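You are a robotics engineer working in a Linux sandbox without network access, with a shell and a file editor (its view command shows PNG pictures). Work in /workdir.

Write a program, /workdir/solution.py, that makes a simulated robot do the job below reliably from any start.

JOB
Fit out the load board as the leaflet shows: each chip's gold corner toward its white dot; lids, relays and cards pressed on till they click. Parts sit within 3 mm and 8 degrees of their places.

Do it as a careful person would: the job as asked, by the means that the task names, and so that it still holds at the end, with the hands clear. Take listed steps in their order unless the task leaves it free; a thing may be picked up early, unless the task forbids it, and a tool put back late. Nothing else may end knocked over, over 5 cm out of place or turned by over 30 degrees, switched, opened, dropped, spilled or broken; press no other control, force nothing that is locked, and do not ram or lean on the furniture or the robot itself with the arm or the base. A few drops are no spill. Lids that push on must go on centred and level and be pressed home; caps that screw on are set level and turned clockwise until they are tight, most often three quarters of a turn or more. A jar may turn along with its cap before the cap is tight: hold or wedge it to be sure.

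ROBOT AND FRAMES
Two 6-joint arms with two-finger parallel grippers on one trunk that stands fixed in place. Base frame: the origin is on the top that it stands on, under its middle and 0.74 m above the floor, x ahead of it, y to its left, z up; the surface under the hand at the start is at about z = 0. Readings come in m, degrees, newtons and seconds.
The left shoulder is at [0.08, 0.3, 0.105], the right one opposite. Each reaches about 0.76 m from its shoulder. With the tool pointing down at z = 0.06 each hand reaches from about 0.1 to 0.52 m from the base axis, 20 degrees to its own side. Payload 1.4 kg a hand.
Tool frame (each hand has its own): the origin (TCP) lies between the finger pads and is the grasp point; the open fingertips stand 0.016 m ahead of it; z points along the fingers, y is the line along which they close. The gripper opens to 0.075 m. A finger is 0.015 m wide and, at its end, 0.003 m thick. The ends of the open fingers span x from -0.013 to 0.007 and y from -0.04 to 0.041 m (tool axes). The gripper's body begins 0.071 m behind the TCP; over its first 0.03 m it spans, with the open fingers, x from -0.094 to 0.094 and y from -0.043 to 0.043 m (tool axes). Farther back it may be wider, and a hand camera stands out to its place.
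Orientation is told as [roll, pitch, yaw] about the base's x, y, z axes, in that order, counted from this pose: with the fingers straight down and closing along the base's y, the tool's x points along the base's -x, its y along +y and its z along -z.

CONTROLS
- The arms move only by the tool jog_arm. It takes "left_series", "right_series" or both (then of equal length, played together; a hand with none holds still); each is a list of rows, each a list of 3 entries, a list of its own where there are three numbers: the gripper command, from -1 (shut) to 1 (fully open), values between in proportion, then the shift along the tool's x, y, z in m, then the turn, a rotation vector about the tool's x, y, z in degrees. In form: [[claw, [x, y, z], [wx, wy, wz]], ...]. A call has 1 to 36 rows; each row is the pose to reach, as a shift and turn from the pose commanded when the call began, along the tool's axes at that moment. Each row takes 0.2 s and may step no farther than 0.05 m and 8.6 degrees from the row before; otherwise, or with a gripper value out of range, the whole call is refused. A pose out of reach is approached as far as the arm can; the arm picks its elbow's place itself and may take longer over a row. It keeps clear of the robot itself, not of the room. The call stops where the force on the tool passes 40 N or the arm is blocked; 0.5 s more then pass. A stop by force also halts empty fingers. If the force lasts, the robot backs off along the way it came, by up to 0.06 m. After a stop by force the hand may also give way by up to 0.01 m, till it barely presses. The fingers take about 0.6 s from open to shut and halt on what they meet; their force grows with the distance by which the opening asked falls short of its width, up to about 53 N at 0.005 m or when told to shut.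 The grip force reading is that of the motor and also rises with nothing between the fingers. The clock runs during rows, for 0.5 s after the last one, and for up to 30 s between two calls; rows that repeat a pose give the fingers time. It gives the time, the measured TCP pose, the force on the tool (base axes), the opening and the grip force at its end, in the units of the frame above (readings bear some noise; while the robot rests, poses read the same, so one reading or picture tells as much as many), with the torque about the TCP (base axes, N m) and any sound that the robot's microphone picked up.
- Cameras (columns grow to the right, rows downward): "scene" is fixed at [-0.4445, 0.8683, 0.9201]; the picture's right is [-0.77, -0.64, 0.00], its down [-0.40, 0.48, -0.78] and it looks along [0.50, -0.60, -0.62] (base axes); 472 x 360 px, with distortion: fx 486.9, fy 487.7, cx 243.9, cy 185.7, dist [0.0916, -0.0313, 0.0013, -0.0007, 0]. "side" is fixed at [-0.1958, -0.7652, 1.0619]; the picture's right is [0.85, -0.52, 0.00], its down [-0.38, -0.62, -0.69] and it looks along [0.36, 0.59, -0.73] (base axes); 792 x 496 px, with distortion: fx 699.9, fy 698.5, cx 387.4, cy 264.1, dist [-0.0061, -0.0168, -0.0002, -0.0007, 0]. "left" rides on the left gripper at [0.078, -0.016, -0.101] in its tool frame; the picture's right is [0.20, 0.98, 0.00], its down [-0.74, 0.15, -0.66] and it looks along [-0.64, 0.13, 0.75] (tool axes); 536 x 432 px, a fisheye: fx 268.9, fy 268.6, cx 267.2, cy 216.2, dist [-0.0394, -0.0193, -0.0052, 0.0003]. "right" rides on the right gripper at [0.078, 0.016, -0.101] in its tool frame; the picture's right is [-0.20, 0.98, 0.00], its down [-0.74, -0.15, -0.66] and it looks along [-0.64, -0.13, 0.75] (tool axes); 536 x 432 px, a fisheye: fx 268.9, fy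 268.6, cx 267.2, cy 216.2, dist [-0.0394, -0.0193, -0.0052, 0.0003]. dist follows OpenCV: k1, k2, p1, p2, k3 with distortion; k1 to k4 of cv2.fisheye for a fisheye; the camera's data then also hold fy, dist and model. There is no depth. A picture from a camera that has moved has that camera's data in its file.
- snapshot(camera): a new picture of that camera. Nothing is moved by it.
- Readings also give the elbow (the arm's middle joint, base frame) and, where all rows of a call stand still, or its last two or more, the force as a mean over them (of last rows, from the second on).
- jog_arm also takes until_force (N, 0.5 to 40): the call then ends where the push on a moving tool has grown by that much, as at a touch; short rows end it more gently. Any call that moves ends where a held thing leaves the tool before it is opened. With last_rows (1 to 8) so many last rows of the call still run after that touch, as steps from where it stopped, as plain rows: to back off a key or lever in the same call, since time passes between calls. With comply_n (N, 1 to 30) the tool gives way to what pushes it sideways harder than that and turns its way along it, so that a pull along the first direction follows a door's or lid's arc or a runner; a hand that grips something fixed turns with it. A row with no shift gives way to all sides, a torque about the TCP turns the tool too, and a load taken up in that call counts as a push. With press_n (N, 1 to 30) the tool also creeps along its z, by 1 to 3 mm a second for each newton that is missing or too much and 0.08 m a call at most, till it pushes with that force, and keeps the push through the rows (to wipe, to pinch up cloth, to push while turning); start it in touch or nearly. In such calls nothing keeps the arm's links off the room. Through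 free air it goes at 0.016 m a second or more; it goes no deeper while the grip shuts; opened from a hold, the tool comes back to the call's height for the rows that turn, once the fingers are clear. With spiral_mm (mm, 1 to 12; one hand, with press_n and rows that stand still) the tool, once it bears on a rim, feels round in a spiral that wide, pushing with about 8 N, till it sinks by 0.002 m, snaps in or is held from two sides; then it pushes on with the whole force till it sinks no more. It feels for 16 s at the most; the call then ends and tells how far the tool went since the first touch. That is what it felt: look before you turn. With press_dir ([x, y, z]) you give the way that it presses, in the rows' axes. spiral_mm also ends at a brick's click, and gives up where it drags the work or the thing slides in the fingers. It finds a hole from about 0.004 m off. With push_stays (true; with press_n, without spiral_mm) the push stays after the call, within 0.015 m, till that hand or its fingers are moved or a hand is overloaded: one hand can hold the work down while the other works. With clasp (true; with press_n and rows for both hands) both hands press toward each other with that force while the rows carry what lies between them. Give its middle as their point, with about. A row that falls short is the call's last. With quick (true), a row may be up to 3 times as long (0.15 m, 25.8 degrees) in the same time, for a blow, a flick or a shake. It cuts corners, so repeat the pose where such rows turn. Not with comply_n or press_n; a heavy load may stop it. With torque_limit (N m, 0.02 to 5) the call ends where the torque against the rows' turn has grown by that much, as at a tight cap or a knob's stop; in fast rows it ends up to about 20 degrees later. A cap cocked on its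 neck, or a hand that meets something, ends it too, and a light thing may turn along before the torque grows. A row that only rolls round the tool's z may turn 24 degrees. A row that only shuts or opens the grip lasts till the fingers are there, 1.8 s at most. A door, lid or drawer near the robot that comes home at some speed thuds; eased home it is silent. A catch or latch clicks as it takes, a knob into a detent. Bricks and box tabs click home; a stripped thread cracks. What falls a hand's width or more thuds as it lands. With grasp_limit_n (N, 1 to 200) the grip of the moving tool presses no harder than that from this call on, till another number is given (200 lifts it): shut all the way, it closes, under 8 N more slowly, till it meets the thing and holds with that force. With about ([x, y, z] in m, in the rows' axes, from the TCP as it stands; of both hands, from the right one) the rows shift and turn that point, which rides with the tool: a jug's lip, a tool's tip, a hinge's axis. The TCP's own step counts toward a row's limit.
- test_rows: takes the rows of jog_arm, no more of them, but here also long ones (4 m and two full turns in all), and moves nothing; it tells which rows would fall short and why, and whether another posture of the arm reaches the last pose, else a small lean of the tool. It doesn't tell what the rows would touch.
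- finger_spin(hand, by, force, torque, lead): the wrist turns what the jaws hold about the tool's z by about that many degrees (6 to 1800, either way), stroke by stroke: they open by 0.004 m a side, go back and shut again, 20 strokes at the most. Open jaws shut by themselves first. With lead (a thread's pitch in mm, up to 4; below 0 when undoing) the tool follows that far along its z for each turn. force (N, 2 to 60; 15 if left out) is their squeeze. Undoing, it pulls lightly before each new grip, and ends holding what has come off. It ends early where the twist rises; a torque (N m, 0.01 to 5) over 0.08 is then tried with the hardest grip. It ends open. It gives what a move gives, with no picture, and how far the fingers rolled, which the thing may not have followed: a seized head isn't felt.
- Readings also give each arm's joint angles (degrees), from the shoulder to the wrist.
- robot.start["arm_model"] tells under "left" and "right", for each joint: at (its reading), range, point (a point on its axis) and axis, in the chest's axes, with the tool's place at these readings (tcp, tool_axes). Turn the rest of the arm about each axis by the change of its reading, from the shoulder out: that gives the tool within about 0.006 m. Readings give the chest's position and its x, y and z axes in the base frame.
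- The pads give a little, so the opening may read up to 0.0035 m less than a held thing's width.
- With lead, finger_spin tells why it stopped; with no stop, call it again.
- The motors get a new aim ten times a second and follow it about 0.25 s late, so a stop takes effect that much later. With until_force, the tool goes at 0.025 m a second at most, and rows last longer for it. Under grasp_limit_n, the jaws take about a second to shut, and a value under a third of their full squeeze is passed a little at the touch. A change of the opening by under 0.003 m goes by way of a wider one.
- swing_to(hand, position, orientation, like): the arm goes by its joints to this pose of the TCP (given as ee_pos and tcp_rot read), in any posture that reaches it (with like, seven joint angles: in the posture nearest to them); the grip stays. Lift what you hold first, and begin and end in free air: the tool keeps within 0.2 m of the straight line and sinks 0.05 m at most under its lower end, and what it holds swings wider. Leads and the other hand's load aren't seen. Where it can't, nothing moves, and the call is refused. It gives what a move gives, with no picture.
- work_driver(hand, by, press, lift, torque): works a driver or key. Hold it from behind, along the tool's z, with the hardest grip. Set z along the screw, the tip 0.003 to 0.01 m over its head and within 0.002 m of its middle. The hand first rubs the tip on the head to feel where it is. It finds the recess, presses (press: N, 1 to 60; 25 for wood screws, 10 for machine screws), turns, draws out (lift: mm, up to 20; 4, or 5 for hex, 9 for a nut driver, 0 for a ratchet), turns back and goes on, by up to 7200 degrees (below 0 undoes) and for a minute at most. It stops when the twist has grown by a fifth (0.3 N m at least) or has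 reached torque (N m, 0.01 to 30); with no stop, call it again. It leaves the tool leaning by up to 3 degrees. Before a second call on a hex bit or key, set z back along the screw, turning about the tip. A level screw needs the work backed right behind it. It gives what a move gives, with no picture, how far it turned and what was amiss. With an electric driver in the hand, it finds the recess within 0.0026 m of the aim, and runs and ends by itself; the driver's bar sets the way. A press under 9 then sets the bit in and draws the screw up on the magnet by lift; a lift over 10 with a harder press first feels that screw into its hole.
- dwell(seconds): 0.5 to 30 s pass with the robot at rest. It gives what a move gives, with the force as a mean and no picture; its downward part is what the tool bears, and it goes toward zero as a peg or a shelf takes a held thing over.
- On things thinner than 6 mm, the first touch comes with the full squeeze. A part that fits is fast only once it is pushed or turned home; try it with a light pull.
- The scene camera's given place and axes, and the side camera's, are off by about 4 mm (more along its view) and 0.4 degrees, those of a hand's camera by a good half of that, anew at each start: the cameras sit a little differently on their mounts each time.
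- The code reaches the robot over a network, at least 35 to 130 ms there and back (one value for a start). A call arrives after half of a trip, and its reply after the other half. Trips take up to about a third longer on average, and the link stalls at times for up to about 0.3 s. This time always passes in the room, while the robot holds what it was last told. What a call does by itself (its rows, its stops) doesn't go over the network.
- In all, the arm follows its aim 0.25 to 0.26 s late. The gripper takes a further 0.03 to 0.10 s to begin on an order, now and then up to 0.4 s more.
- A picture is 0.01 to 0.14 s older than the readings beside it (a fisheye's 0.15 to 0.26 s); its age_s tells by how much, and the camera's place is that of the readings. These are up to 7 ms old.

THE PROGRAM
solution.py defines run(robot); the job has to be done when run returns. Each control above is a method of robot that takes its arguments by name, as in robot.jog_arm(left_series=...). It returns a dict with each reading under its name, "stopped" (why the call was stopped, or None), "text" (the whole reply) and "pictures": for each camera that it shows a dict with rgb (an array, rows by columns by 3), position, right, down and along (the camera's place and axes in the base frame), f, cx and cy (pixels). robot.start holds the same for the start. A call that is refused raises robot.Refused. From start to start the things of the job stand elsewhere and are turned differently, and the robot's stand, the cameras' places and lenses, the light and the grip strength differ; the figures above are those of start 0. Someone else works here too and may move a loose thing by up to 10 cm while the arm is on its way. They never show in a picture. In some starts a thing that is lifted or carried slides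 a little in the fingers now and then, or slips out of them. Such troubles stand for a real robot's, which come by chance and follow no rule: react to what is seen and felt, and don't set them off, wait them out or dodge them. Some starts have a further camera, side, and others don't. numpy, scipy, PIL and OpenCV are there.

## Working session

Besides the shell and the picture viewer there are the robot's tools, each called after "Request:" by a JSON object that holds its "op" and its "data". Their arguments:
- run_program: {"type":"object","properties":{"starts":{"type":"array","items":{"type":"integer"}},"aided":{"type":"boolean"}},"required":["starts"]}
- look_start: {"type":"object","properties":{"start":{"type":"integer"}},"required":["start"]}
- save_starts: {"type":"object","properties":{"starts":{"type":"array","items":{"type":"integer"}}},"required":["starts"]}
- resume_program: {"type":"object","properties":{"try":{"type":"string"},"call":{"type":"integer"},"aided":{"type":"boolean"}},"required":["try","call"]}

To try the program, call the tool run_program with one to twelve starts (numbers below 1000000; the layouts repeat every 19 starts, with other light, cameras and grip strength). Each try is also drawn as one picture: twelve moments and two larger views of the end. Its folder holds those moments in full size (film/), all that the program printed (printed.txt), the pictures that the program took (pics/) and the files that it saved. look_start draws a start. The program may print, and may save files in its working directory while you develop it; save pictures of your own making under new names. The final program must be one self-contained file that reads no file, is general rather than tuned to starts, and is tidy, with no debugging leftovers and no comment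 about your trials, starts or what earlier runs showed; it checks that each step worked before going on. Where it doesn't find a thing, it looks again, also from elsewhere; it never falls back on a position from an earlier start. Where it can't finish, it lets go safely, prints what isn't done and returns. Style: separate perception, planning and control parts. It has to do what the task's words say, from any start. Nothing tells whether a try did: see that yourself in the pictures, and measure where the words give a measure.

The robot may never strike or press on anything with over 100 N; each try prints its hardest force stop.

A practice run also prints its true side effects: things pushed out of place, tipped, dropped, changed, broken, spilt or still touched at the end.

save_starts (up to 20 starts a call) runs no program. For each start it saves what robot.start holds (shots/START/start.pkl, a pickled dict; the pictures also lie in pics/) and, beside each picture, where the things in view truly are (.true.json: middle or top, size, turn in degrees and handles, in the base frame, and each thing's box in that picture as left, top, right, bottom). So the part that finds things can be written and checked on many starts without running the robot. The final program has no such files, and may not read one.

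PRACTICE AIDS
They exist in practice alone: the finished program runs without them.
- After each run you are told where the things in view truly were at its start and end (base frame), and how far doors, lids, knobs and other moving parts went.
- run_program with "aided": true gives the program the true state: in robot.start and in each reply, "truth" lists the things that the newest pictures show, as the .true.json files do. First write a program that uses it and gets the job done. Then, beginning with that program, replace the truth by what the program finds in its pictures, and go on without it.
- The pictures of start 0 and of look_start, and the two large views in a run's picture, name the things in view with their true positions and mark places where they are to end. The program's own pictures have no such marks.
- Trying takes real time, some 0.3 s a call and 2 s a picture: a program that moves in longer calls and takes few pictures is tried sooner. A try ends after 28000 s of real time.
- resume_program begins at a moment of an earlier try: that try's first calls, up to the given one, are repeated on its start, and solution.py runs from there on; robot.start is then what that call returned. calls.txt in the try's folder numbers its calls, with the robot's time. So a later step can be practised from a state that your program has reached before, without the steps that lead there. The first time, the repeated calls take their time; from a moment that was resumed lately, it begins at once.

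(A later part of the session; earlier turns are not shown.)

```bash
cd /workdir; cat src/d_view.py src/e_calibration.py src/f_search.py
```

```text
from c_kit import *


# ======================================================================================================================
# Perception: pictures and the poses of known shapes in them
# ======================================================================================================================

GRIPPER_ROW = 305
IMAGE_CIRCLE = 256

Fit = namedtuple("Fit", "pose information support count")
Prior = namedtuple("Prior", "pose frame spread")
Edges = namedtuple("Edges", "points pixels normals offsets strengths apart")


def lookup(image, pixels, interpolation=cv2.INTER_LINEAR):
    """The image's values at an array of pixels of any shape."""
    count = pixels.size // 2
    flat = np.zeros((count // 1024 + 1) * 1024 * 2, np.float32)
    flat[:2 * count] = pixels.ravel()
    values = cv2.remap(image, flat.reshape(-1, 1024, 2), None, interpolation)
    return values.reshape(-1, *image.shape[2:])[:count].reshape(*pixels.shape[:-1], *image.shape[2:])


class View:
    """A hand camera's picture, with the arm's state at the time."""

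    def __init__(self, picture, hand, joints, swing_side, opening):
        self.rgb = np.ascontiguousarray(picture["rgb"])
        self.focal, self.centre = np.array([picture["f"], picture["fy"]]), np.array([picture["cx"], picture["cy"]])
        self.distortion = picture["dist"]
        self.hand, self.joints, self.swing_side, self.opening = hand, joints, swing_side, opening
        self.tool = self.camera = self.to_camera = self.zones = self.table_colour = None

    def locate(self, tool, mount):
        """Sets where the picture was taken from, and marks what the gripper covers."""
        self.tool, self.camera = tool, tool @ mount
        self.to_camera = invert(self.camera)
        self.zones = np.ones(self.rgb.shape[:2], np.uint8)
        cv2.circle(self.zones, tuple(self.centre.round().astype(int)), IMAGE_CIRCLE, 0, -1)
        self.zones[:3] = self.zones[GRIPPER_ROW:] = 1
        for side, mark in ((-1, 2), (1, 4)):
            finger = np.zeros_like(self.zones)
            for piece in FINGER_PIECES:
                pixels = self.project(apply(tool, finger_points(piece, side, self.opening)))
                cv2.fillConvexPoly(finger, cv2.convexHull(pixels.round().astype(np.int32)), mark)
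            self.zones |= cv2.dilate(finger, np.ones((7, 7), np.uint8))

    @property
    def eye(self):
        return self.camera[:3, 3]

    def project(self, points):
        local = apply(self.to_camera, points)
        aside = np.hypot(local[..., 0], local[..., 1]) + 1e-9
        angle = np.minimum(np.arctan2(aside, local[..., 2]), 1.3)
        square, (k1, k2, k3, k4) = angle * angle, self.distortion
        scale = angle * (1 + square * (k1 + square * (k2 + square * (k3 + square * k4)))) / aside
        return local[..., :2] * scale[..., None] * self.focal + self.centre

    def pixel_size(self, points):
        return norm(points - self.eye) / self.focal[0]

    def zone_at(self, pixels):
        columns = np.clip(pixels[..., 0].round().astype(int), 0, self.zones.shape[1] - 1)
        return self.zones[np.clip(pixels[..., 1].round().astype(int), 0, self.zones.shape[0] - 1), columns]

    def shows(self, points, held=False):
        """Which points the gripper leaves in sight; of a held thing, the fingers hide little."""
        zone = self.zone_at(self.project(points))
        if not held:
            return zone == 0
        local, eye = apply(invert(self.tool), points), apply(invert(self.tool), self.eye)
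        hidden = zone & 1 > 0
        for side, mark in ((-1, 2), (1, 4)):
            behind = (side * local[:, 1] > self.opening / 2 - 1.5) | (side * eye[1] > self.opening / 2 - 1)
            hidden |= (zone & mark > 0) & (local[:, 0] < 9) & behind
        return ~hidden


def visible_edges(view, shape, place, others=(), held=False):
    """The shape's edge points in sight: points and tangents in its own frame, and which are drawn lines."""
    eye = apply(invert(place), view.eye)
    points, tangents, drawn = shape.edges(eye)
    world = apply(place, points)
    keep = np.flatnonzero(view.shows(world, held) & (norm(np.cross(tangents, unit(points - eye))) > 0.3))
    keep = keep[~shape.blocks(eye, points[keep])]
    for other, other_place in others:
        back = invert(other_place)
        keep = keep[~other.blocks(apply(back, view.eye), apply(back, world[keep]), 0.985, 0.6)]
    return points[keep], tangents[keep], drawn[keep]


def image_normals(view, place, points, tangents):
    pixels = view.project(apply(place, points))
    along = unit(view.project(apply(place, points + 0.1 * tangents)) - pixels)
    return pixels, np.c_[-along[:, 1], along[:, 0]]


def stand_apart(points, tangents, pixels, normals, least=2.8):
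    """Which edge points have no other edge running close beside them in the picture."""
    pairs = cKDTree(pixels).query_pairs(least + 1.5, output_type="ndarray")
    first, second = np.vstack([pairs, pairs[:, ::-1]]).T
    close = ((abs(np.sum((pixels[second] - pixels[first]) * normals[first], 1)) < least)
             & (abs(np.sum(normals[first] * normals[second], 1)) > 0.6)
             & (norm(np.cross(points[second] - points[first], tangents[first])) > 1))
    return ~np.isin(np.arange(len(points)), first[close])


def find_edges(view, place, samples, reach):
    """Searches across each edge point for the three clearest steps in the picture."""
    points, tangents, drawn = samples
    pixels, normals = image_normals(view, place, points, tangents)
    steps = np.arange(-reach - 3, reach + 3.01, 0.5)
    across = pixels[:, None] + normals[:, None] * steps[:, None]
    along = normals[:, None, ::-1] * (1, -1)
    profiles = lookup(view.rgb, np.stack([across - along, across, across + along]), cv2.INTER_CUBIC).mean(0)
    response = norm(gaussian_filter1d(profiles, 1.6, axis=1, order=1)) * 2 / np.sqrt(3)
    if drawn.any():
        grey = profiles[drawn].mean(2)
        response[drawn] = np.maximum(0, gaussian_filter1d(grey, 2, axis=1) - gaussian_filter1d(grey, 4, axis=1))
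    before, here, after = response[:, 5:-7], response[:, 6:-6], response[:, 7:-5]
    offsets = steps[6:-6] + 0.25 * (before - after) / np.minimum(before - 2 * here + after, -1e-9)
    strengths = np.where((here > before) & (here >= after) & (here > 1.2), here, 0)
    best = np.argsort(-strengths, 1)[:, :3]
    strengths, offsets = np.take_along_axis(strengths, best, 1), np.take_along_axis(offsets, best, 1)
    offsets[strengths <= 0.2 * strengths[:, :1]] = 99
    return Edges(points, pixels, normals, offsets, strengths, stand_apart(points, tangents, pixels, normals))


def edge_jacobian(view, place, points, normals):
    """How far each edge point moves across its edge for a twist of the shape."""
    moved = view.project(apply(place, points + np.vstack([np.zeros(3), 0.01 * np.eye(3)])[:, None]))
    gradient = np.sum((moved[1:] - moved[0]) * normals, 2).T / 0.01
    return np.c_[gradient, np.cross(points, gradient)]


def prior_terms(prior, place):
    """The prior's weighted residual and its derivative by a twist of the shape."""
    weights = 1 / (np.asarray(prior.spread) * TWIST_UNITS)
    into = invert(prior.frame) @ place
    return weights * to_twist(into @ invert(prior.pose) @ prior.frame), weights[:, None] * adjoint(into)


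def refine(views, shape, place, prior, others=(), held=False, reaches=(4, 2.5, 2)):
    """Fits a shape's edges to those in the pictures, starting near its pose."""
    fit = Fit(place, np.zeros((6, 6)), 0.0, 0)
    for reach in reaches:
        samples = [(view, visible_edges(view, shape, place, others, held)) for view in views]
        found = [(view, find_edges(view, place, seen, reach)) for view, seen in samples if len(seen[0]) > 3]
        if not found:
            break
        jacobian = np.vstack([edge_jacobian(view, place, edges.points, edges.normals) for view, edges in found])
        edges = Edges(*map(np.concatenate, zip(*[edges for _, edges in found])))
        prior_residual, prior_jacobian = prior_terms(prior, place)
        twist, rows = np.zeros(6), np.arange(len(jacobian))
        for scale in reach * np.array([0.7, 0.55, 0.45, 0.35, 0.3, 0.25]):
            nearest = abs(edges.offsets - (jacobian @ twist)[:, None]).argmin(1)
            offsets, strengths = edges.offsets[rows, nearest], edges.strengths[rows, nearest]
            residual = offsets - jacobian @ twist
            weights = 2 * strengths ** 2 / (strengths ** 2 + 9) / (1 + (residual / scale) ** 2) ** 2
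            weights *= np.where(edges.apart, 1, 0.15) * (offsets < 50)
            information = jacobian.T @ (jacobian * weights[:, None])
            twist = np.linalg.solve(information + prior_jacobian.T @ prior_jacobian,
                                    jacobian.T @ (weights * np.minimum(offsets, 50)) - prior_jacobian.T @ prior_residual)
        place = place @ from_twist(twist)
        support = np.average(np.exp(-(residual / 0.9) ** 2), weights=np.where(edges.apart, 1, 0.3))
        fit = Fit(place, information, support, len(rows))
    return fit
from d_view import *


# ======================================================================================================================
# Perception: where the hands truly are
# ======================================================================================================================

# An arm's errors: camera mount (a twist), joint offsets, sag of four joints, play of the first joint, base (a twist).
MOUNT, OFFSETS, SAG, PLAY, BASE = slice(0, 6), slice(6, 12), slice(12, 16), 16, slice(17, 23)
ERROR_MEANS = np.array([0.0] * 12 + [0.3, 0.05, 0.65, -0.5] + [-0.1] + [0, 0, 0, 0, -0.8, 0])
ERROR_SPREADS = np.array([1.8, 1.6, 3.0, 0.25, 0.25, 0.25] + [0.6, 0.7, 1.0, 2.6, 2.2, 2.6] + [0.3, 0.6, 0.5, 0.4] + [0.05]
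                         + [8, 8, 2.5, 0.3, 0.4, 0.01])
BOARD_SPREADS = np.array([20, 20, 0.08])
POSE_NOISE = np.array([0.3, 0.3, 0.3, 0.08, 0.08, 0.08]) * TWIST_UNITS

Sighting = namedtuple("Sighting", "hand joints swing_side seen weights")


def error_basis(joints, swing_side):
    """How the joints' offsets, sag and play add to their readings."""
    lean = sum(joints[1:4]) - 180
    pitch_load, roll_load = -sin(lean) * cos(joints[4]), sin(joints[4]) * cos(lean)
    elbow_load = sin(joints[1] + joints[2] - FOREARM_BEND) + 0.3 * pitch_load
    loads = (sin(joints[1]) + 0.6 * elbow_load, elbow_load, pitch_load, roll_load)
    return np.c_[np.eye(6), np.eye(6)[:, 1:5] * loads, np.eye(6)[:, 0] * swing_side]


def whitening(information, extra_covariance):
    covariance = np.linalg.inv(information + 1e-6 * np.eye(6)) + extra_covariance
    return np.linalg.inv(np.linalg.cholesky((covariance + covariance.T) / 2))


class Calibration:
    """Learns both arms' errors, and the board's place, from pictures of the board and of the fingers."""

    def __init__(self, mounts):
        self.given_mounts = mounts
        self.errors = {hand: ERROR_MEANS.copy() for hand in SIDES}
        self.columns = {hand: slice(index * len(ERROR_MEANS), (index + 1) * len(ERROR_MEANS))
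                        for index, hand in enumerate(SIDES)}
        self.spreads = np.r_[ERROR_SPREADS, ERROR_SPREADS, BOARD_SPREADS]
        self.covariance = np.diag(self.spreads ** 2)
        self.board = None
        self.sightings, self.finger_sightings = [], {}

    def mount(self, hand):
        return self.given_mounts[hand] @ from_twist(self.errors[hand][MOUNT] * TWIST_UNITS)

    def _base_error(self, hand):
        base = pose(position=arm_base(hand))
        return base @ from_twist(self.errors[hand][BASE] * TWIST_UNITS) @ invert(base)

    def _joint_errors(self, hand, joints, swing_side):
        return error_basis(joints, swing_side) @ self.errors[hand][OFFSETS.start:BASE.start]

    def tool(self, hand, joints, swing_side=0.0):
        """The tool's true pose at these joint readings."""
        return self._base_error(hand) @ forward_kinematics(hand, joints + self._joint_errors(hand, joints, swing_side))

    def joints(self, hand, tool):
        """The joint readings at which the tool truly has this pose, the first joint's play aside."""
        true = inverse_kinematics(hand, invert(self._base_error(hand)) @ tool)
        guess = true - self.errors[hand][OFFSETS]
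        return true - self._joint_errors(hand, guess, 0.0)

    def locate(self, view):
        view.locate(self.tool(view.hand, view.joints, view.swing_side), self.mount(view.hand))
        return view

    def camera_jacobian(self, hand, joints, swing_side=0.0):
        """The camera's pose, and its twist in the world's axes for each of the arm's errors."""
        camera = self.tool(hand, joints, swing_side) @ self.mount(hand)
        twists = joint_twists(hand, joints + self._joint_errors(hand, joints, swing_side))
        return camera, np.c_[adjoint(camera) * TWIST_UNITS, twists @ error_basis(joints, swing_side),
                             adjoint(pose(position=arm_base(hand))) * TWIST_UNITS]

    def _board_jacobian(self, hand, joints, swing_side):
        """The camera's pose, and its twist against the board for each of the unknowns."""
        camera, twists = self.camera_jacobian(hand, joints, swing_side)
        jacobian = np.zeros((6, len(self.spreads)))
        jacobian[:, self.columns[hand]] = adjoint(invert(self.board)) @ twists
        jacobian[:, -3:] = -np.eye(6)[:, [0, 1, 5]]
        return camera, jacobian

    def doubt(self, view):
        """The covariance of the twist by which the board may appear off in a view."""
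        jacobian = self._board_jacobian(view.hand, view.joints, view.swing_side)[1]
        noise = adjoint(invert(self.board) @ view.camera) * POSE_NOISE * 3
        return jacobian @ self.covariance @ jacobian.T + noise @ noise.T

    def knows(self, hand):
        return sum(sighting.hand == hand for sighting in self.sightings) >= 3

    def add_board(self, view, fit):
        seen = view.to_camera @ fit.pose
        noise = adjoint(invert(seen)) * POSE_NOISE
        self.sightings.append(Sighting(view.hand, view.joints, view.swing_side, seen,
                                       whitening(fit.information, noise @ noise.T)))
        self.solve()

    def add_fingers(self, hand, fit):
        """Takes a fit of the fingers, made with the present mount and with the tool at the origin."""
        noise = np.diag((np.array([0.15] * 3 + [0.1] * 3) * TWIST_UNITS) ** 2)
        self.finger_sightings[hand] = invert(self.mount(hand)) @ fit.pose, whitening(fit.information, noise)
        self.solve()

    def _residuals(self):
        for sighting in self.sightings:
            camera, jacobian = self._board_jacobian(sighting.hand, sighting.joints, sighting.swing_side)
            yield sighting.weights @ to_twist(invert(self.board) @ camera @ sighting.seen), sighting.weights @ jacobian
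        for hand, (seen, weights) in self.finger_sightings.items():
            jacobian = np.zeros((6, len(self.spreads)))
            jacobian[:, self.columns[hand]][:, MOUNT] = adjoint(self.mount(hand)) * TWIST_UNITS
            yield weights @ to_twist(self.mount(hand) @ seen), weights @ jacobian

    def solve(self):
        stiffness = self.spreads ** -2
        for attempt in range(6):
            normal = np.diag(stiffness)
            gradient = stiffness * np.concatenate([self.errors[hand] - ERROR_MEANS for hand in SIDES] + [np.zeros(3)])
            for residual, jacobian in self._residuals():
                weight = 1 / (1 + residual @ residual / 40) if attempt or len(self.sightings) > 16 else 1.0
                normal += weight * jacobian.T @ jacobian
                gradient += weight * jacobian.T @ residual
            self.covariance = np.linalg.inv(normal)
            step = -self.covariance @ gradient
            for hand, own in self.columns.items():
                self.errors[hand] = self.errors[hand] + step[own]
            if self.board is not None:
                self.board = self.board @ from_twist([step[-3], step[-2], 0, 0, 0, step[-1]])
            if step @ normal @ step < 2:
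                break
from e_calibration import *


# ======================================================================================================================
# Perception: colours, and the search for a shape of a given colour
# ======================================================================================================================

TABLE_RGB = np.array([100.0, 126.0, 155.0])

# Ranges of log(B / R), log(G * G / (R * B)) and brightness, in a picture balanced so that the table shows as above.
COLOURS = {
    "table": ((0.31, 0.66), (-0.14, 0.20), (0.42, 1.6)),
    "green": ((-0.10, 0.95), (0.22, 3.0), (0.2, 1.6)),
    "tan": ((-0.64, -0.06), (-0.18, 0.38), (0.5, 2.0)),
    "blue": ((0.70, 3.0), (-0.55, 0.12), (0.3, 2.0)),
    "black": ((-0.25, 0.38), (-0.35, 0.22), (-1.0, 0.55)),
    "white": ((-0.18, 0.27), (-0.22, 0.14), (0.5, 3.0)),
    "grey": ((0.02, 0.31), (-0.22, 0.10), (0.42, 1.3)),
    "orange": ((-3.0, -0.62), (-0.48, 0.42), (0.3, 3.0)),
    "yellow": ((-3.0, -0.45), (0.42, 3.0), (0.4, 3.0)),
    "gold": ((-3.0, -0.35), (-0.55, 3.0), (0.5, 3.0)),
    "red": ((-3.0, -0.25), (-3.0, -0.50), (0.3, 3.0)),
}
COLOUR_SOFTNESS = (0.10, 0.12, 0.12)


def table_colour(view):
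    """The colour that the table has in this picture, or None if too little of it shows."""
    spots = lattice(np.arange(-450, 451, 15), np.arange(-450, 451, 15), [0]) + (*view.eye[:2], 0)
    colours = lookup(view.rgb, view.project(spots[view.shows(spots)])) + 4.0
    blueness = np.log(colours[:, 2] / colours[:, 0])
    bluish = (blueness > 0.22) & (blueness < 0.8) & (colours[:, 2] > 1.05 * colours[:, 1]) & (colours[:, 2] > 70)
    return np.median(colours[bluish], 0) if bluish.sum() > 60 else None


def likeness(view, colour, rgb):
    """How well pixels of the view go with a named colour, from 0 to 1."""
    balanced = (rgb + np.float32(4)) * (TABLE_RGB / view.table_colour).astype(np.float32)
    red, green, blue = np.moveaxis(np.log(balanced), -1, 0)
    measures = (blue - red, 2 * green - red - blue, balanced.max(-1) / np.float32(TABLE_RGB.max()))
    return np.max([np.prod([np.clip(np.minimum(measure - low, high - measure) / softness + 0.5, 0, 1)
                            for measure, (low, high), softness in zip(measures, COLOURS[name], COLOUR_SOFTNESS)], 0)
                   for name in colour.split(" or ")], 0)


def evidence(view, colour, middle, radius, blur):
    """Colour likeness and gradient tensor in a window round a point, and the window's corner."""
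    half = int(1.15 * radius / view.pixel_size(middle)) + 10
    corner = np.clip(view.project(middle).astype(int) - half, 0, np.array(view.rgb.shape[1::-1]) - 8)
    window = view.rgb[corner[1]:corner[1] + 2 * half, corner[0]:corner[0] + 2 * half]
    smooth = cv2.GaussianBlur(window.astype(np.float32), (0, 0), 0.6 * blur)
    across, down = cv2.Sobel(smooth, -1, 1, 0) / 8, cv2.Sobel(smooth, -1, 0, 1) / 8
    tensor = np.dstack([(across * across).mean(2), (across * down).mean(2), (down * down).mean(2)])
    return cv2.GaussianBlur(likeness(view, colour, smooth), (0, 0), 0.5 * blur), tensor, corner


def match_scores(view, shape, colour, places, offsets, others=(), held=False, blur=1.3):
    """How well the shape fits the picture at each place, moved by each offset, and how much of it is in sight."""
    middle = apply(places[0], shape.middle())
    moves = (view.project(middle + offsets) - view.project(middle))[:, None]
    like, tensor, corner = evidence(view, colour, middle, shape.radius() + norm(offsets).max() + 6, blur)
    scores, counts = np.zeros((len(places), len(offsets))), np.zeros(len(places))
    for index, place in enumerate(places):
        points, tangents, _ = visible_edges(view, shape, place, others, held)
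        if len(points) < 12:
            continue
        points, tangents = points[::1 + len(points) // 130], tangents[::1 + len(points) // 130]
        eye = apply(invert(place), view.eye)
        aside = unit(np.cross(tangents, points - eye)) * 1.4 * blur * view.pixel_size(middle)
        ahead, behind = (shape.blocks(eye, points + side * aside, np.inf, 0.0) for side in (1, -1))
        outline = ahead != behind
        if outline.sum() < 6:
            continue
        inward = (aside * np.where(ahead, 1, -1)[:, None])[outline]
        inside, outside = (lookup(like, view.project(apply(place, points[outline] + side * inward)) - corner + moves)
                           for side in (1, -1))
        pixels, normals = image_normals(view, place, points, tangents)
        xx, xy, yy = np.moveaxis(lookup(tensor, pixels - corner + moves), -1, 0)
        across = np.maximum(0, xx * normals[:, 0] ** 2 + 2 * xy * normals.prod(1) + yy * normals[:, 1] ** 2)
        across, along = np.sqrt(across), np.sqrt(np.maximum(0, xx + yy - across))
        sharpness = (np.maximum(0, across - along) / (across + 2)).mean(1)
        scores[index] = inside.mean(1) - 0.7 * outside.mean(1) + sharpness
        counts[index] = len(points)
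    return scores, counts


def search(views, shape, colour, places, offsets, others=(), held=False, blur=1.3, keep=1):
    """The best few of the places, each moved by its best offset, as pairs of score and pose."""
    scores, counts = zip(*[match_scores(view, shape, colour, places, offsets, others, held, blur) for view in views])
    shares = np.minimum(np.array(counts), 40)[..., None]
    scores = (np.array(scores) * shares).sum(0) / np.maximum(shares.sum(0), 20)
    return [(scores[index].max(), pose(position=offsets[scores[index].argmax()]) @ places[index])
            for index in np.argsort(-scores.max(1))[:keep]]


def flat_offsets(reach, step):
    offsets = lattice(np.arange(-reach, reach + 0.01, step), np.arange(-reach, reach + 0.01, step), [0])
    return offsets[norm(offsets) <= 1.1 * reach]


def turned_about(place, point, turn):
    """The pose turned, in the world's axes, about a point."""
    return pose(position=point) @ turn @ pose(position=-np.asarray(point)) @ place
```

```bash
cd /workdir; cat src/g_finder.py src/h_terrain.py src/i_motion.py
```

```text
from f_search import *


# ======================================================================================================================
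# Perception: finding the board, the tray and the parts
# ======================================================================================================================

MAP_STEP = 4
MAP_CELLS = lattice(np.arange(-80, 760, MAP_STEP), np.arange(-800, 1000, MAP_STEP), [0]).reshape(210, 450, 3)
SIGHT = 560.0
GOOD_MATCH, FAIR_MATCH = 1.75, 1.5

BOARD_HOPS = [from_twist(sign * step * TWIST_UNITS) for step in np.diag([4, 4, 7, 2.5, 4, 1.8]) for sign in (-1, 1)]

Match = namedtuple("Match", "quality pose")
NO_MATCH = Match(0.0, None)


def fit_fingers(views, mount):
    """Fits the open fingers in several pictures of one hand, with the tool at the origin."""
    fixed = [copy.copy(view) for view in views]
    for view in fixed:
        view.locate(np.eye(4), mount)
        view.zones &= 1
    return refine(fixed, FINGERS, np.eye(4), Prior(np.eye(4), mount, (3, 3, 4, 0.2, 0.2, 0.2)),
                  reaches=(14, 9, 6, 4, 2.5, 2))


def colour_map(views, colour, height):
    """How much the table's cells show a colour at a height, over all pictures."""
    total, weights = np.zeros(MAP_CELLS.shape[:2]), np.zeros(MAP_CELLS.shape[:2])
    for view in views:
        distances = norm(MAP_CELLS - view.eye)
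        near = distances < SIGHT
        pixels = view.project(MAP_CELLS[near] + (0, 0, height))
        weight = (view.zone_at(pixels) == 0) * (SIGHT / distances[near]) ** 2
        total[near] += weight * likeness(view, colour, lookup(view.rgb, pixels))
        weights[near] += weight
    return total / np.maximum(weights, 1)


def blob_spots(colours, size_x, size_y, count, allowed=True):
    """The spots where a patch of about this size stands out most from what is round it."""
    inner, outer = (tuple(int(factor * size / MAP_STEP) | 1 for size in (size_y, size_x)) for factor in (1, 2))
    response = cv2.GaussianBlur(cv2.blur(colours, inner) - 0.8 * cv2.blur(colours, outer), (0, 0), 1) * allowed
    peaks = np.argwhere((response == cv2.dilate(response, np.ones(inner[::-1], np.uint8))) & (response > 0.1))
    peaks = peaks[np.argsort(-response[tuple(peaks.T)])[:count]]
    return MAP_CELLS[tuple(peaks.T)]


def best_views(views, point, radius, count):
    """The pictures that show most of a spot from nearest by."""
    spots = point + flat_offsets(radius, radius / 2)
    ranked = sorted(((view.shows(spots).mean() ** 2 / norm(point - view.eye) ** 2, index)
                     for index, view in enumerate(views)), reverse=True)
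    return [views[index] for worth, index in ranked[:count] if worth > max(0.15 * ranked[0][0], 0.25 / SIGHT ** 2)]


def board_outline(grow):
    corners = np.array([(-1, -1), (1, -1), (1, 1), (-1, 1), (-1, -1)]) * (BOARD_SIZE / 2 + grow)
    return np.vstack([np.linspace((*start, 0), (*end, 0), 14, endpoint=False) for start, end in zip(corners, corners[1:])])


def spot_board(view, guess, covariance):
    """Draws twists of the board from a covariance, and narrows them down to one that lays it on the picture's green."""
    green, generator = likeness(view, "green", view.rgb), np.random.default_rng(0)
    stiffness, mean = np.linalg.inv(covariance), np.zeros(6)
    covariance = 2 * covariance
    for margin in (18, 15, 12, 9, 7, 5, 4, 3, 3):
        twists = generator.multivariate_normal(mean, covariance, 700)
        points = np.stack([board_outline(-margin), board_outline(margin)])
        turned = np.einsum("nij,skj->snki", Rotation.from_rotvec(twists[:, 3:]).as_matrix(), points)
        pixels = view.project(apply(guess, turned + twists[:, None, :3]))
        blurred = cv2.GaussianBlur(green, (0, 0), 0.5 * margin / view.pixel_size(guess[:3, 3]))
        within, without = lookup(blurred, pixels)
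        scores = np.where((view.zone_at(pixels) == 0).all(0), within - without, 0.3).mean(1)
        best = twists[np.argsort(0.002 * np.sum(twists @ stiffness * twists, 1) - scores)[:35]]
        mean, covariance = best.mean(0), 1.5 * np.cov(best.T) + 0.05 * covariance
    return guess @ from_twist(mean)


def sight_board(view, guess, covariance, others=()):
    """Fits the board in one picture, in which it appears off by a twist of that covariance; None unless it fits well."""
    prior = Prior(guess, guess, 3 + 3 * np.sqrt(np.diag(covariance)) / TWIST_UNITS)

    def fitted(place):
        return refine([view], BOARD, place, prior, others, reaches=(5, 3.5, 2.5, 2))

    def best(*fits):
        return max(fits, key=lambda fit: fit.support)

    fit = fitted(guess)
    if fit.support < 0.84:
        fit = best(fit, fitted(spot_board(view, guess, covariance)))
    for hop in BOARD_HOPS * 2:
        if fit.support < 0.84:
            fit = best(fit, fitted(fit.pose @ hop))
    return fit if fit.support > 0.72 and fit.count > 120 else None


def judge(views, shape, colour, place, spread, others=(), held=False):
    """Refines a rough pose, which may be off by about the spread in the world's axes, and rates the result."""
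    prior = Prior(place, pose(position=apply(place, shape.middle())), spread)
    return rate(views, shape, colour, refine(views, shape, place, prior, others, held), others, held)


def rate(views, shape, colour, fit, others=(), held=False):
    score = search(views, shape, colour, [fit.pose], np.zeros((1, 3)), others, held)[0][0]
    return Match((score + fit.support) * min(1, fit.count / 40), fit.pose)


def better(*matches):
    return max(matches, key=lambda match: match.quality, default=NO_MATCH)


def find_tray(views, board):
    """The tray lies near the board; its pockets tell its front from its back."""
    near_board = norm(MAP_CELLS - board[:3, 3]) < 420
    best = NO_MATCH
    for spot in blob_spots(colour_map(views, "grey", TRAY_TOP), 170, 150, 3, near_board):
        seen_in = best_views(views, spot, 80, 3)
        if seen_in:
            places = [pose(position=spot) @ turn_z(heading) for heading in range(-45, 46, 3)]
            rough = search(seen_in, TRAY, "grey", places, flat_offsets(36, 3), blur=2.0)[0][1]
            best = better(best, *[judge(seen_in, TRAY, "grey", rough @ turn_z(heading), (5, 5, 1, 0.4, 0.4, 3))
                                  for heading in (0, 180)])
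    return best


def lying_poses(kind, lies, spot, floor):
    """The poses in which a part may lie at a spot, coarsely."""
    for lie in lies:
        upright = abs(lie[2, 2]) > 0.99
        headings = [0] if upright and kind.symmetry == ROUND else range(0, 360 // kind.symmetry if upright else 360, 12)
        for heading in headings:
            yield resting(kind, turn_z(heading) @ lie, spot[0], spot[1], floor)


def nearby_poses(kind, place, turns, leans=(0,), rises=(0,)):
    middle = apply(place, kind.shape.middle())
    return [shift(z=rise) @ turned_about(place, middle, turn_z(turn) @ turn_x(roll) @ turn_y(lean))
            for turn, roll, lean, rise in lattice(turns, leans, leans, rises)]


def track(kind, views, place, reach, others=()):
    """Finds a part again near where it was."""
    turns = (0,) if kind.symmetry == ROUND else (-8, -4, 0, 4, 8)
    rough = search(views, kind.shape, kind.colour, nearby_poses(kind, place, turns), flat_offsets(reach, reach / 6), others)
    flat = max(abs(place[2, :3] @ lie[2, :3]) for lie in kind.lies) > cos(2.5)
    spread = (4, 4, 1, 0.7, 0.7, 4) if flat else (4, 4, 2, 4, 4, 4)
    return judge(views, kind.shape, kind.colour, rough[0][1], spread, others)


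def find_at(kind, views, spot, floor, others=(), thorough=False):
    """The likeliest pose of a part near a spot; a thorough search also tries the rarer ways to lie."""
    views = best_views(views, spot + (0, 0, floor + 10), kind.shape.radius(), 3)
    if not views:
        return NO_MATCH
    lies = kind.lies if thorough else kind.lies[:3 if "relay" in kind.name else 1]
    rough = search(views, kind.shape, kind.colour, list(lying_poses(kind, lies, spot, floor)), flat_offsets(14, 2),
                   others, blur=1.8, keep=5 if thorough else 3)
    return better(*[track(kind, views, place, 3, others) for score, place in rough if score > max(0.4, 0.8 * rough[0][0])])


def find_leaning(kind, views, match, others=()):
    """Tries whether a part that fits badly when flat is propped up on something."""
    views = best_views(views, apply(match.pose, kind.shape.middle()), kind.shape.radius(), 3)
    for lean, rises, reach in ((16, (3, 9), 12), (6, (-2, 2), 5)):
        if views and match.quality < GOOD_MATCH + 0.4:
            places = nearby_poses(kind, match.pose, (-lean * 0.7, 0, lean * 0.7), (-lean, 0, lean), rises)
            rough = search(views, kind.shape, kind.colour, places, flat_offsets(reach, reach / 5), others,
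                           blur=1.3 + lean / 20, keep=5)
            best = better(*[judge(views, kind.shape, kind.colour, place, (5, 5, 4, 8, 8, 8), others) for _, place in rough])
            match = best if best.quality > match.quality + 0.05 else match
    return match


def find_on_tray(kind, views, tray, others=()):
    """Looks for parts in their own places on the tray."""
    matches = []
    for home in kind.homes:
        seen_in = best_views(views, apply(tray @ home, kind.shape.middle()), kind.shape.radius(), 3)
        if seen_in:
            places = [tray @ shift(z=rise) @ home for rise in ((0,) if kind is CHIP else (-2, 0, 2))]
            score, place = search(seen_in, kind.shape, kind.colour, places, flat_offsets(3, 1), others)[0]
            if score > 0.35:
                matches.append(judge(seen_in, kind.shape, kind.colour, place, (2, 2, 1.5, 1.5, 1.5, 3), others))
    return matches


def inside(shape, place, points, margin=0.0):
    """Which points lie over or under the shape."""
    local = apply(invert(place), points)[..., :2]
    return (abs(local - shape.middle()[:2]) < np.ptp(shape.vertices(), axis=0)[:2] / 2 + margin).all(-1)


def distinct(kind, matches, others):
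    """The matches from the best on, without those where a better one or a known part of that build is."""
    chosen, taken = [], [apply(place, shape.middle()) for shape, place in others if shape is kind.shape]
    for match in sorted(matches, key=lambda match: -match.quality):
        if match.pose is not None:
            middle = apply(match.pose, kind.shape.middle())
            if all(norm(middle - other) > 0.75 * kind.shape.radius() for other in taken):
                chosen.append(match)
                taken.append(middle)
    return chosen


def find_parts(kind, views, board, tray, area, count, others=(), thorough=False):
    """The best matches for loose parts of a kind in an area, at most count of them and none where a known one is."""
    matches = find_on_tray(kind, views, tray, others) if tray is not None else []
    fixtures = [(BOARD, board, BOARD_TOP)] + [(TRAY, tray, TRAY_TOP)] * (tray is not None)
    height = apply(resting(kind, kind.lies[0], 0, 0), kind.shape.vertices())[:, 2].max() * 0.8
    size, colour = 1.15 * kind.shape.radius(), kind.colour.split(" or ")[0]
    on_table = ~np.any([inside(shape, place, MAP_CELLS, -4) for shape, place, _ in fixtures], 0)
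    spots = [(spot, 0.0) for spot in blob_spots(colour_map(views, colour, height) * on_table, size, size,
                                                count + (14 if thorough else 6), area)]
    for shape, place, top in fixtures * thorough:
        spots += [(spot, top) for spot in blob_spots(colour_map(views, colour, top + height), size, size, 5,
                                                     inside(shape, place, MAP_CELLS))]
    for spot, floor in spots:
        if sum(match.quality > GOOD_MATCH for match in distinct(kind, matches, others)) >= count:
            break
        match = find_at(kind, views, spot, floor, others, thorough)
        propped = any(inside(shape, place, spot, kind.shape.radius()) for shape, place, _ in fixtures)
        if match.quality > 0.8 and propped and (thorough or "card" in kind.name):
            match = find_leaning(kind, views, match, others)
        matches.append(match)
    return distinct(kind, matches, others)[:count]
from g_finder import *


# ======================================================================================================================
# Perception: what is in the way
# ======================================================================================================================

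HULL_LEVELS = np.array([2.0, 8, 15, 24, 34, 46, 60, 75])
UNKNOWN_HEIGHT = 85.0
LEAFLET_SLOPE = 1.9
BASE_PLATE, POST_FOOT_HEIGHT = (50, 114), 46.0


def silhouette(view, things, grow):
    """A mask of the pixels that the given things cover."""
    mask = np.zeros(view.zones.shape, np.uint8)
    for shape, place in things:
        for corners in shape.corners:
            around = np.vstack([corners, (corners[:, None] + corners[None, ::3]).reshape(-1, 3) / 2])
            pixels = view.project(apply(place, around))
            if (norm(pixels - view.centre) < IMAGE_CIRCLE).any():
                cv2.fillConvexPoly(mask, cv2.convexHull(pixels.round().astype(np.int32)), 1)
    return cv2.dilate(mask, np.ones((2 * grow + 1,) * 2, np.uint8))


def leaflet_heights(paper):
    """Each leaflet leans back from its foot, the straight front edge of a large patch of paper."""
    heights = np.zeros(paper.shape)
    rows, columns = np.indices(paper.shape)
    count, labels = cv2.connectedComponents(cv2.morphologyEx(paper.astype(np.uint8), cv2.MORPH_OPEN, np.ones((9, 9))))
    for patch in (labels == label for label in range(1, count)):
        across = np.flatnonzero(patch.any(0))
        front = patch.argmax(0)[across]
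        if len(across) > 30:
            slope = np.clip(np.median(front[25:] - front[:-25]) / 25, -0.4, 0.4)
            offset = np.median(front - slope * across)
            foot = across[abs(front - offset - slope * across) < 3]
            depth = rows - offset - slope * columns
            along = columns + slope * depth
            within = (along > foot.min(initial=999) - 1.5) & (along < foot.max(initial=0) + 1.5)
            heights = np.maximum(heights, within * LEAFLET_SLOPE * MAP_STEP * (depth + 1))
    return heights


class Surroundings:
    """Carves out the room over the table: a point seen against the bare table is free."""

    def __init__(self):
        self.free = np.zeros((len(HULL_LEVELS), *MAP_CELLS.shape[:2]), np.float32)
        self.taken, self.seen = np.zeros_like(self.free), np.zeros(MAP_CELLS.shape[:2], bool)

    def add(self, view, known):
        table = likeness(view, "table", cv2.GaussianBlur(view.rgb, (0, 0), 0.8)) > 0.5
        verdict = np.select([view.zones > 0, table, silhouette(view, known, 3) == 0], [0, 1, 2], 3).astype(np.uint8)
        distances = norm(MAP_CELLS - view.eye)
        near = distances < 620
        weights = (400 / distances[near]) ** 2
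        for level, height in reversed(list(enumerate(HULL_LEVELS))):
            seen = lookup(verdict, view.project(MAP_CELLS[near] + (0, 0, height)), cv2.INTER_NEAREST)
            self.free[level][near] += weights * (seen == 1)
            self.taken[level][near] += weights * (seen == 2)
        self.seen[near] |= seen > 0

    def bare(self):
        """The cells that are known to be bare table."""
        return self.free[0] > self.taken[0]

    def open_area(self):
        """The cells with a fair share of bare table round them."""
        return cv2.blur(self.bare().astype(np.float32), (21, 21)) > 0.2

    def heights(self, board):
        blocked = (self.taken > 4.0 * self.free) | ~self.seen
        heights = np.where(blocked.all(0), UNKNOWN_HEIGHT, np.r_[0, HULL_LEVELS[1:]][blocked.argmin(0)])
        heights *= cv2.morphologyEx(blocked[0].astype(np.uint8), cv2.MORPH_OPEN, np.ones((2, 2), np.uint8))
        rows, columns = np.nonzero(cv2.erode(self.bare().astype(np.uint8), np.ones((5, 5), np.uint8)))
        on_table = np.zeros(heights.shape, bool)
        on_table[max(0, rows.min() - 1):, max(0, columns.min() - 1):columns.max() + 2] = True
        for hand in SIDES:
            heights[(abs(MAP_CELLS - arm_base(hand))[..., :2] < BASE_PLATE).all(-1)] = 0
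        by_post = norm(MAP_CELLS) < 75
        heights[by_post] = np.minimum(heights[by_post], POST_FOOT_HEIGHT)
        behind = MAP_CELLS[..., 0] - board[0, 3]
        paper = (self.taken[0] > self.free[0]) & on_table & (behind > 150) & (behind < 370)
        return np.maximum(heights * on_table, leaflet_heights(paper))


def assumed_heights():
    """A cautious guess at the surroundings, before they have been seen."""
    return np.maximum(70.0, LEAFLET_SLOPE * (MAP_CELLS[..., 0] - 430))


class Terrain:
    """The height of everything on the table, in cells of a millimetre."""

    def __init__(self, heights, things):
        size = np.array(heights.shape[::-1]) * MAP_STEP
        self.origin = MAP_CELLS[0, 0, :2] - (MAP_STEP - 1) / 2
        self.maps = {0: cv2.resize((4 * heights).astype(np.int16), tuple(size), interpolation=cv2.INTER_NEAREST)}
        solids = [apply(place, corners) for shape, place in things for corners in shape.corners]
        drawn = np.zeros_like(self.maps[0])
        for corners in sorted(solids, key=lambda corners: corners[:, 2].max()):
            outline = cv2.convexHull((8 * (corners[:, :2] - self.origin)[:, ::-1]).round().astype(np.int32))
            cv2.fillConvexPoly(drawn, outline, int(4 * corners[:, 2].max()), shift=3)
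        np.maximum(self.maps[0], drawn, out=self.maps[0])

    def height(self, points, margin=0):
        """The greatest height within a margin of each point."""
        if margin not in self.maps:
            self.maps[margin] = cv2.dilate(self.maps[0], np.ones((2 * margin + 1,) * 2, np.uint8))
        cells = np.clip((points[..., :2] - self.origin + 0.5).astype(int), 0, np.array(self.maps[0].shape) - 1)
        return self.maps[margin][cells[..., 0], cells[..., 1]] / 4

    def clearance(self, points, margin):
        return (points[..., 2] - self.height(points, margin)).min(-1)
from h_terrain import *


# ======================================================================================================================
# Planning: collision checks and ways through free air
# ======================================================================================================================

FINGER_LEVELS = np.array([16, 13, 10, 6, 2, -4, -12, -20, -30, -40, -50, -60, -70.0])
FINGER_BACKS = np.interp(-FINGER_LEVELS, (-16, -11.7, 25, 55, 70), (-8.5, -10.5, -42, -92, -94))
FINGER_THICKNESSES = np.interp(-FINGER_LEVELS, (-16, 12, 49, 70), (3, 7.6, 23, 26))
FINGER_SKIN = np.array([(x, y, z) for z, back, thickness in zip(FINGER_LEVELS, FINGER_BACKS, FINGER_THICKNESSES)
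                        for x in np.linspace(back, 6.5, 6 if z > 0 else 9) for y in (0.8, thickness)])
HAND_SKIN = np.vstack([
    lattice(np.linspace(-94, 8, 7), np.linspace(-43, 43, 6), (-71, -100)),
    lattice((-76, -44, -12), (-32, 0, 32), (-125, -150)),
    lattice((60, 78, 96), (-34, -17, 0, 17, 34), (-84, -118)),
    lattice((20, 40), (-16, 16), (-120,)),
])
BALL = unit(np.vstack([np.eye(3), -np.eye(3), lattice((-1, 1), (-1, 1), (-1, 1))]))
POST_RADIUS, PEDESTAL_RADIUS, LINK_RADIUS = 34.0, 52.0, 38.0


def finger_skin(opening):
    return np.vstack([finger_points(FINGER_SKIN, side, opening) for side in (-1, 1)])


def arm_skin(hand, joints):
    """Points on the wrist's motors and the forearm."""
    _, elbow, forearm_end, wrist = arm_points(hand, joints)
    outward = (turn_z(joints[0]) @ turn_y(sum(joints[1:4]) - 180))[:3, 0]
    middles = np.array([wrist, wrist + 55 * outward, forearm_end, (forearm_end + elbow) / 2])
    return (middles[:, None] + 42 * BALL).reshape(-1, 3)


def distance_to_segment(points, start, end):
    share = np.clip((points - start) @ (end - start) / np.sum((end - start) ** 2), 0, 1)
    return norm(points - start - share[:, None] * (end - start))


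def robot_clearance(hand, joints, hand_points, arm_points_):
    """How far the hand and the forearm keep from the post, the arms' pedestals and the hand's own upper arm."""
    everything = np.vstack([hand_points, arm_points_])
    gaps = [norm(everything[:, :2]).min() - POST_RADIUS,
            distance_to_segment(hand_points, *arm_points(hand, joints)[:2]).min() - LINK_RADIUS]
    for owner in SIDES:
        base, top = arm_base(owner), 130 if owner == hand else 400
        gaps.append(distance_to_segment(hand_points if owner == hand else everything, base * (1, 1, 0),
                                        np.r_[base[:2], top]).min() - PEDESTAL_RADIUS)
    return min(gaps)


class Space:
    """Tells where one hand may go."""

    def __init__(self, hand, calibration, terrain):
        self.hand, self.calibration, self.terrain = hand, calibration, terrain

    def joints(self, tool):
        return self.calibration.joints(self.hand, tool)

    def tool(self, joints):
        return self.calibration.tool(self.hand, joints)

    def bulk_clearance(self, joints, tool, opening):
        """The room left round everything but the fingers' ends."""
        fingers = finger_skin(opening)
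        hand_points = apply(tool, np.vstack([HAND_SKIN, fingers[fingers[:, 2] < -25]]))
        links = arm_skin(self.hand, joints)
        return min(self.terrain.clearance(hand_points, 5) - 3, self.terrain.clearance(links, 12) - 3,
                   robot_clearance(self.hand, joints, hand_points, links))

    def travel_clearance(self, joints, opening, load):
        tool = self.tool(joints)
        ends = apply(tool, np.vstack([finger_skin(opening), load]))
        return min(self.bulk_clearance(joints, tool, opening) - 5, self.terrain.clearance(ends, 12) - 12,
                   robot_clearance(self.hand, joints, ends[::7], ends[:1]) - 5)

    def raised(self, joints, height, radius=np.inf):
        """A posture like this one with the TCP that high, and the wrist no farther out than the radius."""
        tool = forward_kinematics(self.hand, joints)
        outward = turn_z(joints[0])[:3, 0]
        excess = max(0, (arm_points(self.hand, joints)[3] - arm_base(self.hand)) @ outward - radius)
        for pull in np.arange(excess, excess + 200, 10):
            higher = inverse_kinematics(self.hand, shift(z=max(0, height - tool[2, 3])) @ pose(position=-pull * outward) @ tool)
            if higher[2] > JOINT_LOW[2] + 6:
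                break
        return np.clip(higher, JOINT_LOW, JOINT_HIGH)

    def route(self, start, goal, opening, load=np.zeros((0, 3))):
        """The postures along the lowest clear way between two postures, or along the clearest if none is clear."""
        slack = [min(0, self.travel_clearance(joints, opening, load)) for joints in (start, goal)]
        ends = [forward_kinematics(self.hand, joints)[:3, 3] for joints in (start, goal)]
        best, best_clearance = None, -np.inf
        for height, radius in [(0, np.inf), *lattice((85, 105, 130, 160, 200), (np.inf, 330, 250))]:
            corners = [start, self.raised(start, height, radius), self.raised(goal, height, radius), goal]
            way = postures_between(self.hand, corners)
            clearance = np.inf
            for joints in way:
                spot = forward_kinematics(self.hand, joints)[:3, 3]
                allowance = min([0] + [room - 1 for room, end in zip(slack, ends) if norm((spot - end)[:2]) < 14])
                clearance = min(clearance, self.travel_clearance(joints, opening, load) - allowance)
                if clearance <= best_clearance:
                    break
            if clearance > best_clearance:
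                best, best_clearance = way, clearance
            if clearance >= 0:
                break
        return best, best_clearance


def postures_between(hand, corners, step=22.0, turn=6.5):
    """Straight runs of the joints from corner to corner, cut into small steps."""
    way = []
    for start, end in zip(corners, corners[1:]):
        tools = [forward_kinematics(hand, start + share * (end - start)) for share in np.linspace(0, 1, 7)]
        length = max(max(norm(a[:3, 3] - b[:3, 3]) / step, angle_between(a, b) / turn) for a, b in zip(tools, tools[1:]))
        way += [start + share * (end - start) for share in np.linspace(0, 1, int(np.ceil(6 * length - 1e-3)) + 1)[1:]]
    return way or [corners[-1]]


def parked_joints(hand):
    return np.array([55.0 * SIDES[hand], -5, 103, 60, 0, 0])


def viewpoints(hand):
    """Postures from which a hand's camera overlooks the table."""
    for swing, (shoulder, elbow, pitch), roll, spin in itertools.product(
            range(-100, 101, 20), ((-18, 107, 80), (-15, 92, 78), (2, 92, 80), (5, 76, 76), (22, 72, 78)),
            (-20, 0, 20), (-75, -35, 0, 35, 75)):
        yield np.array([swing, shoulder, elbow, pitch, roll, spin], float)
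```

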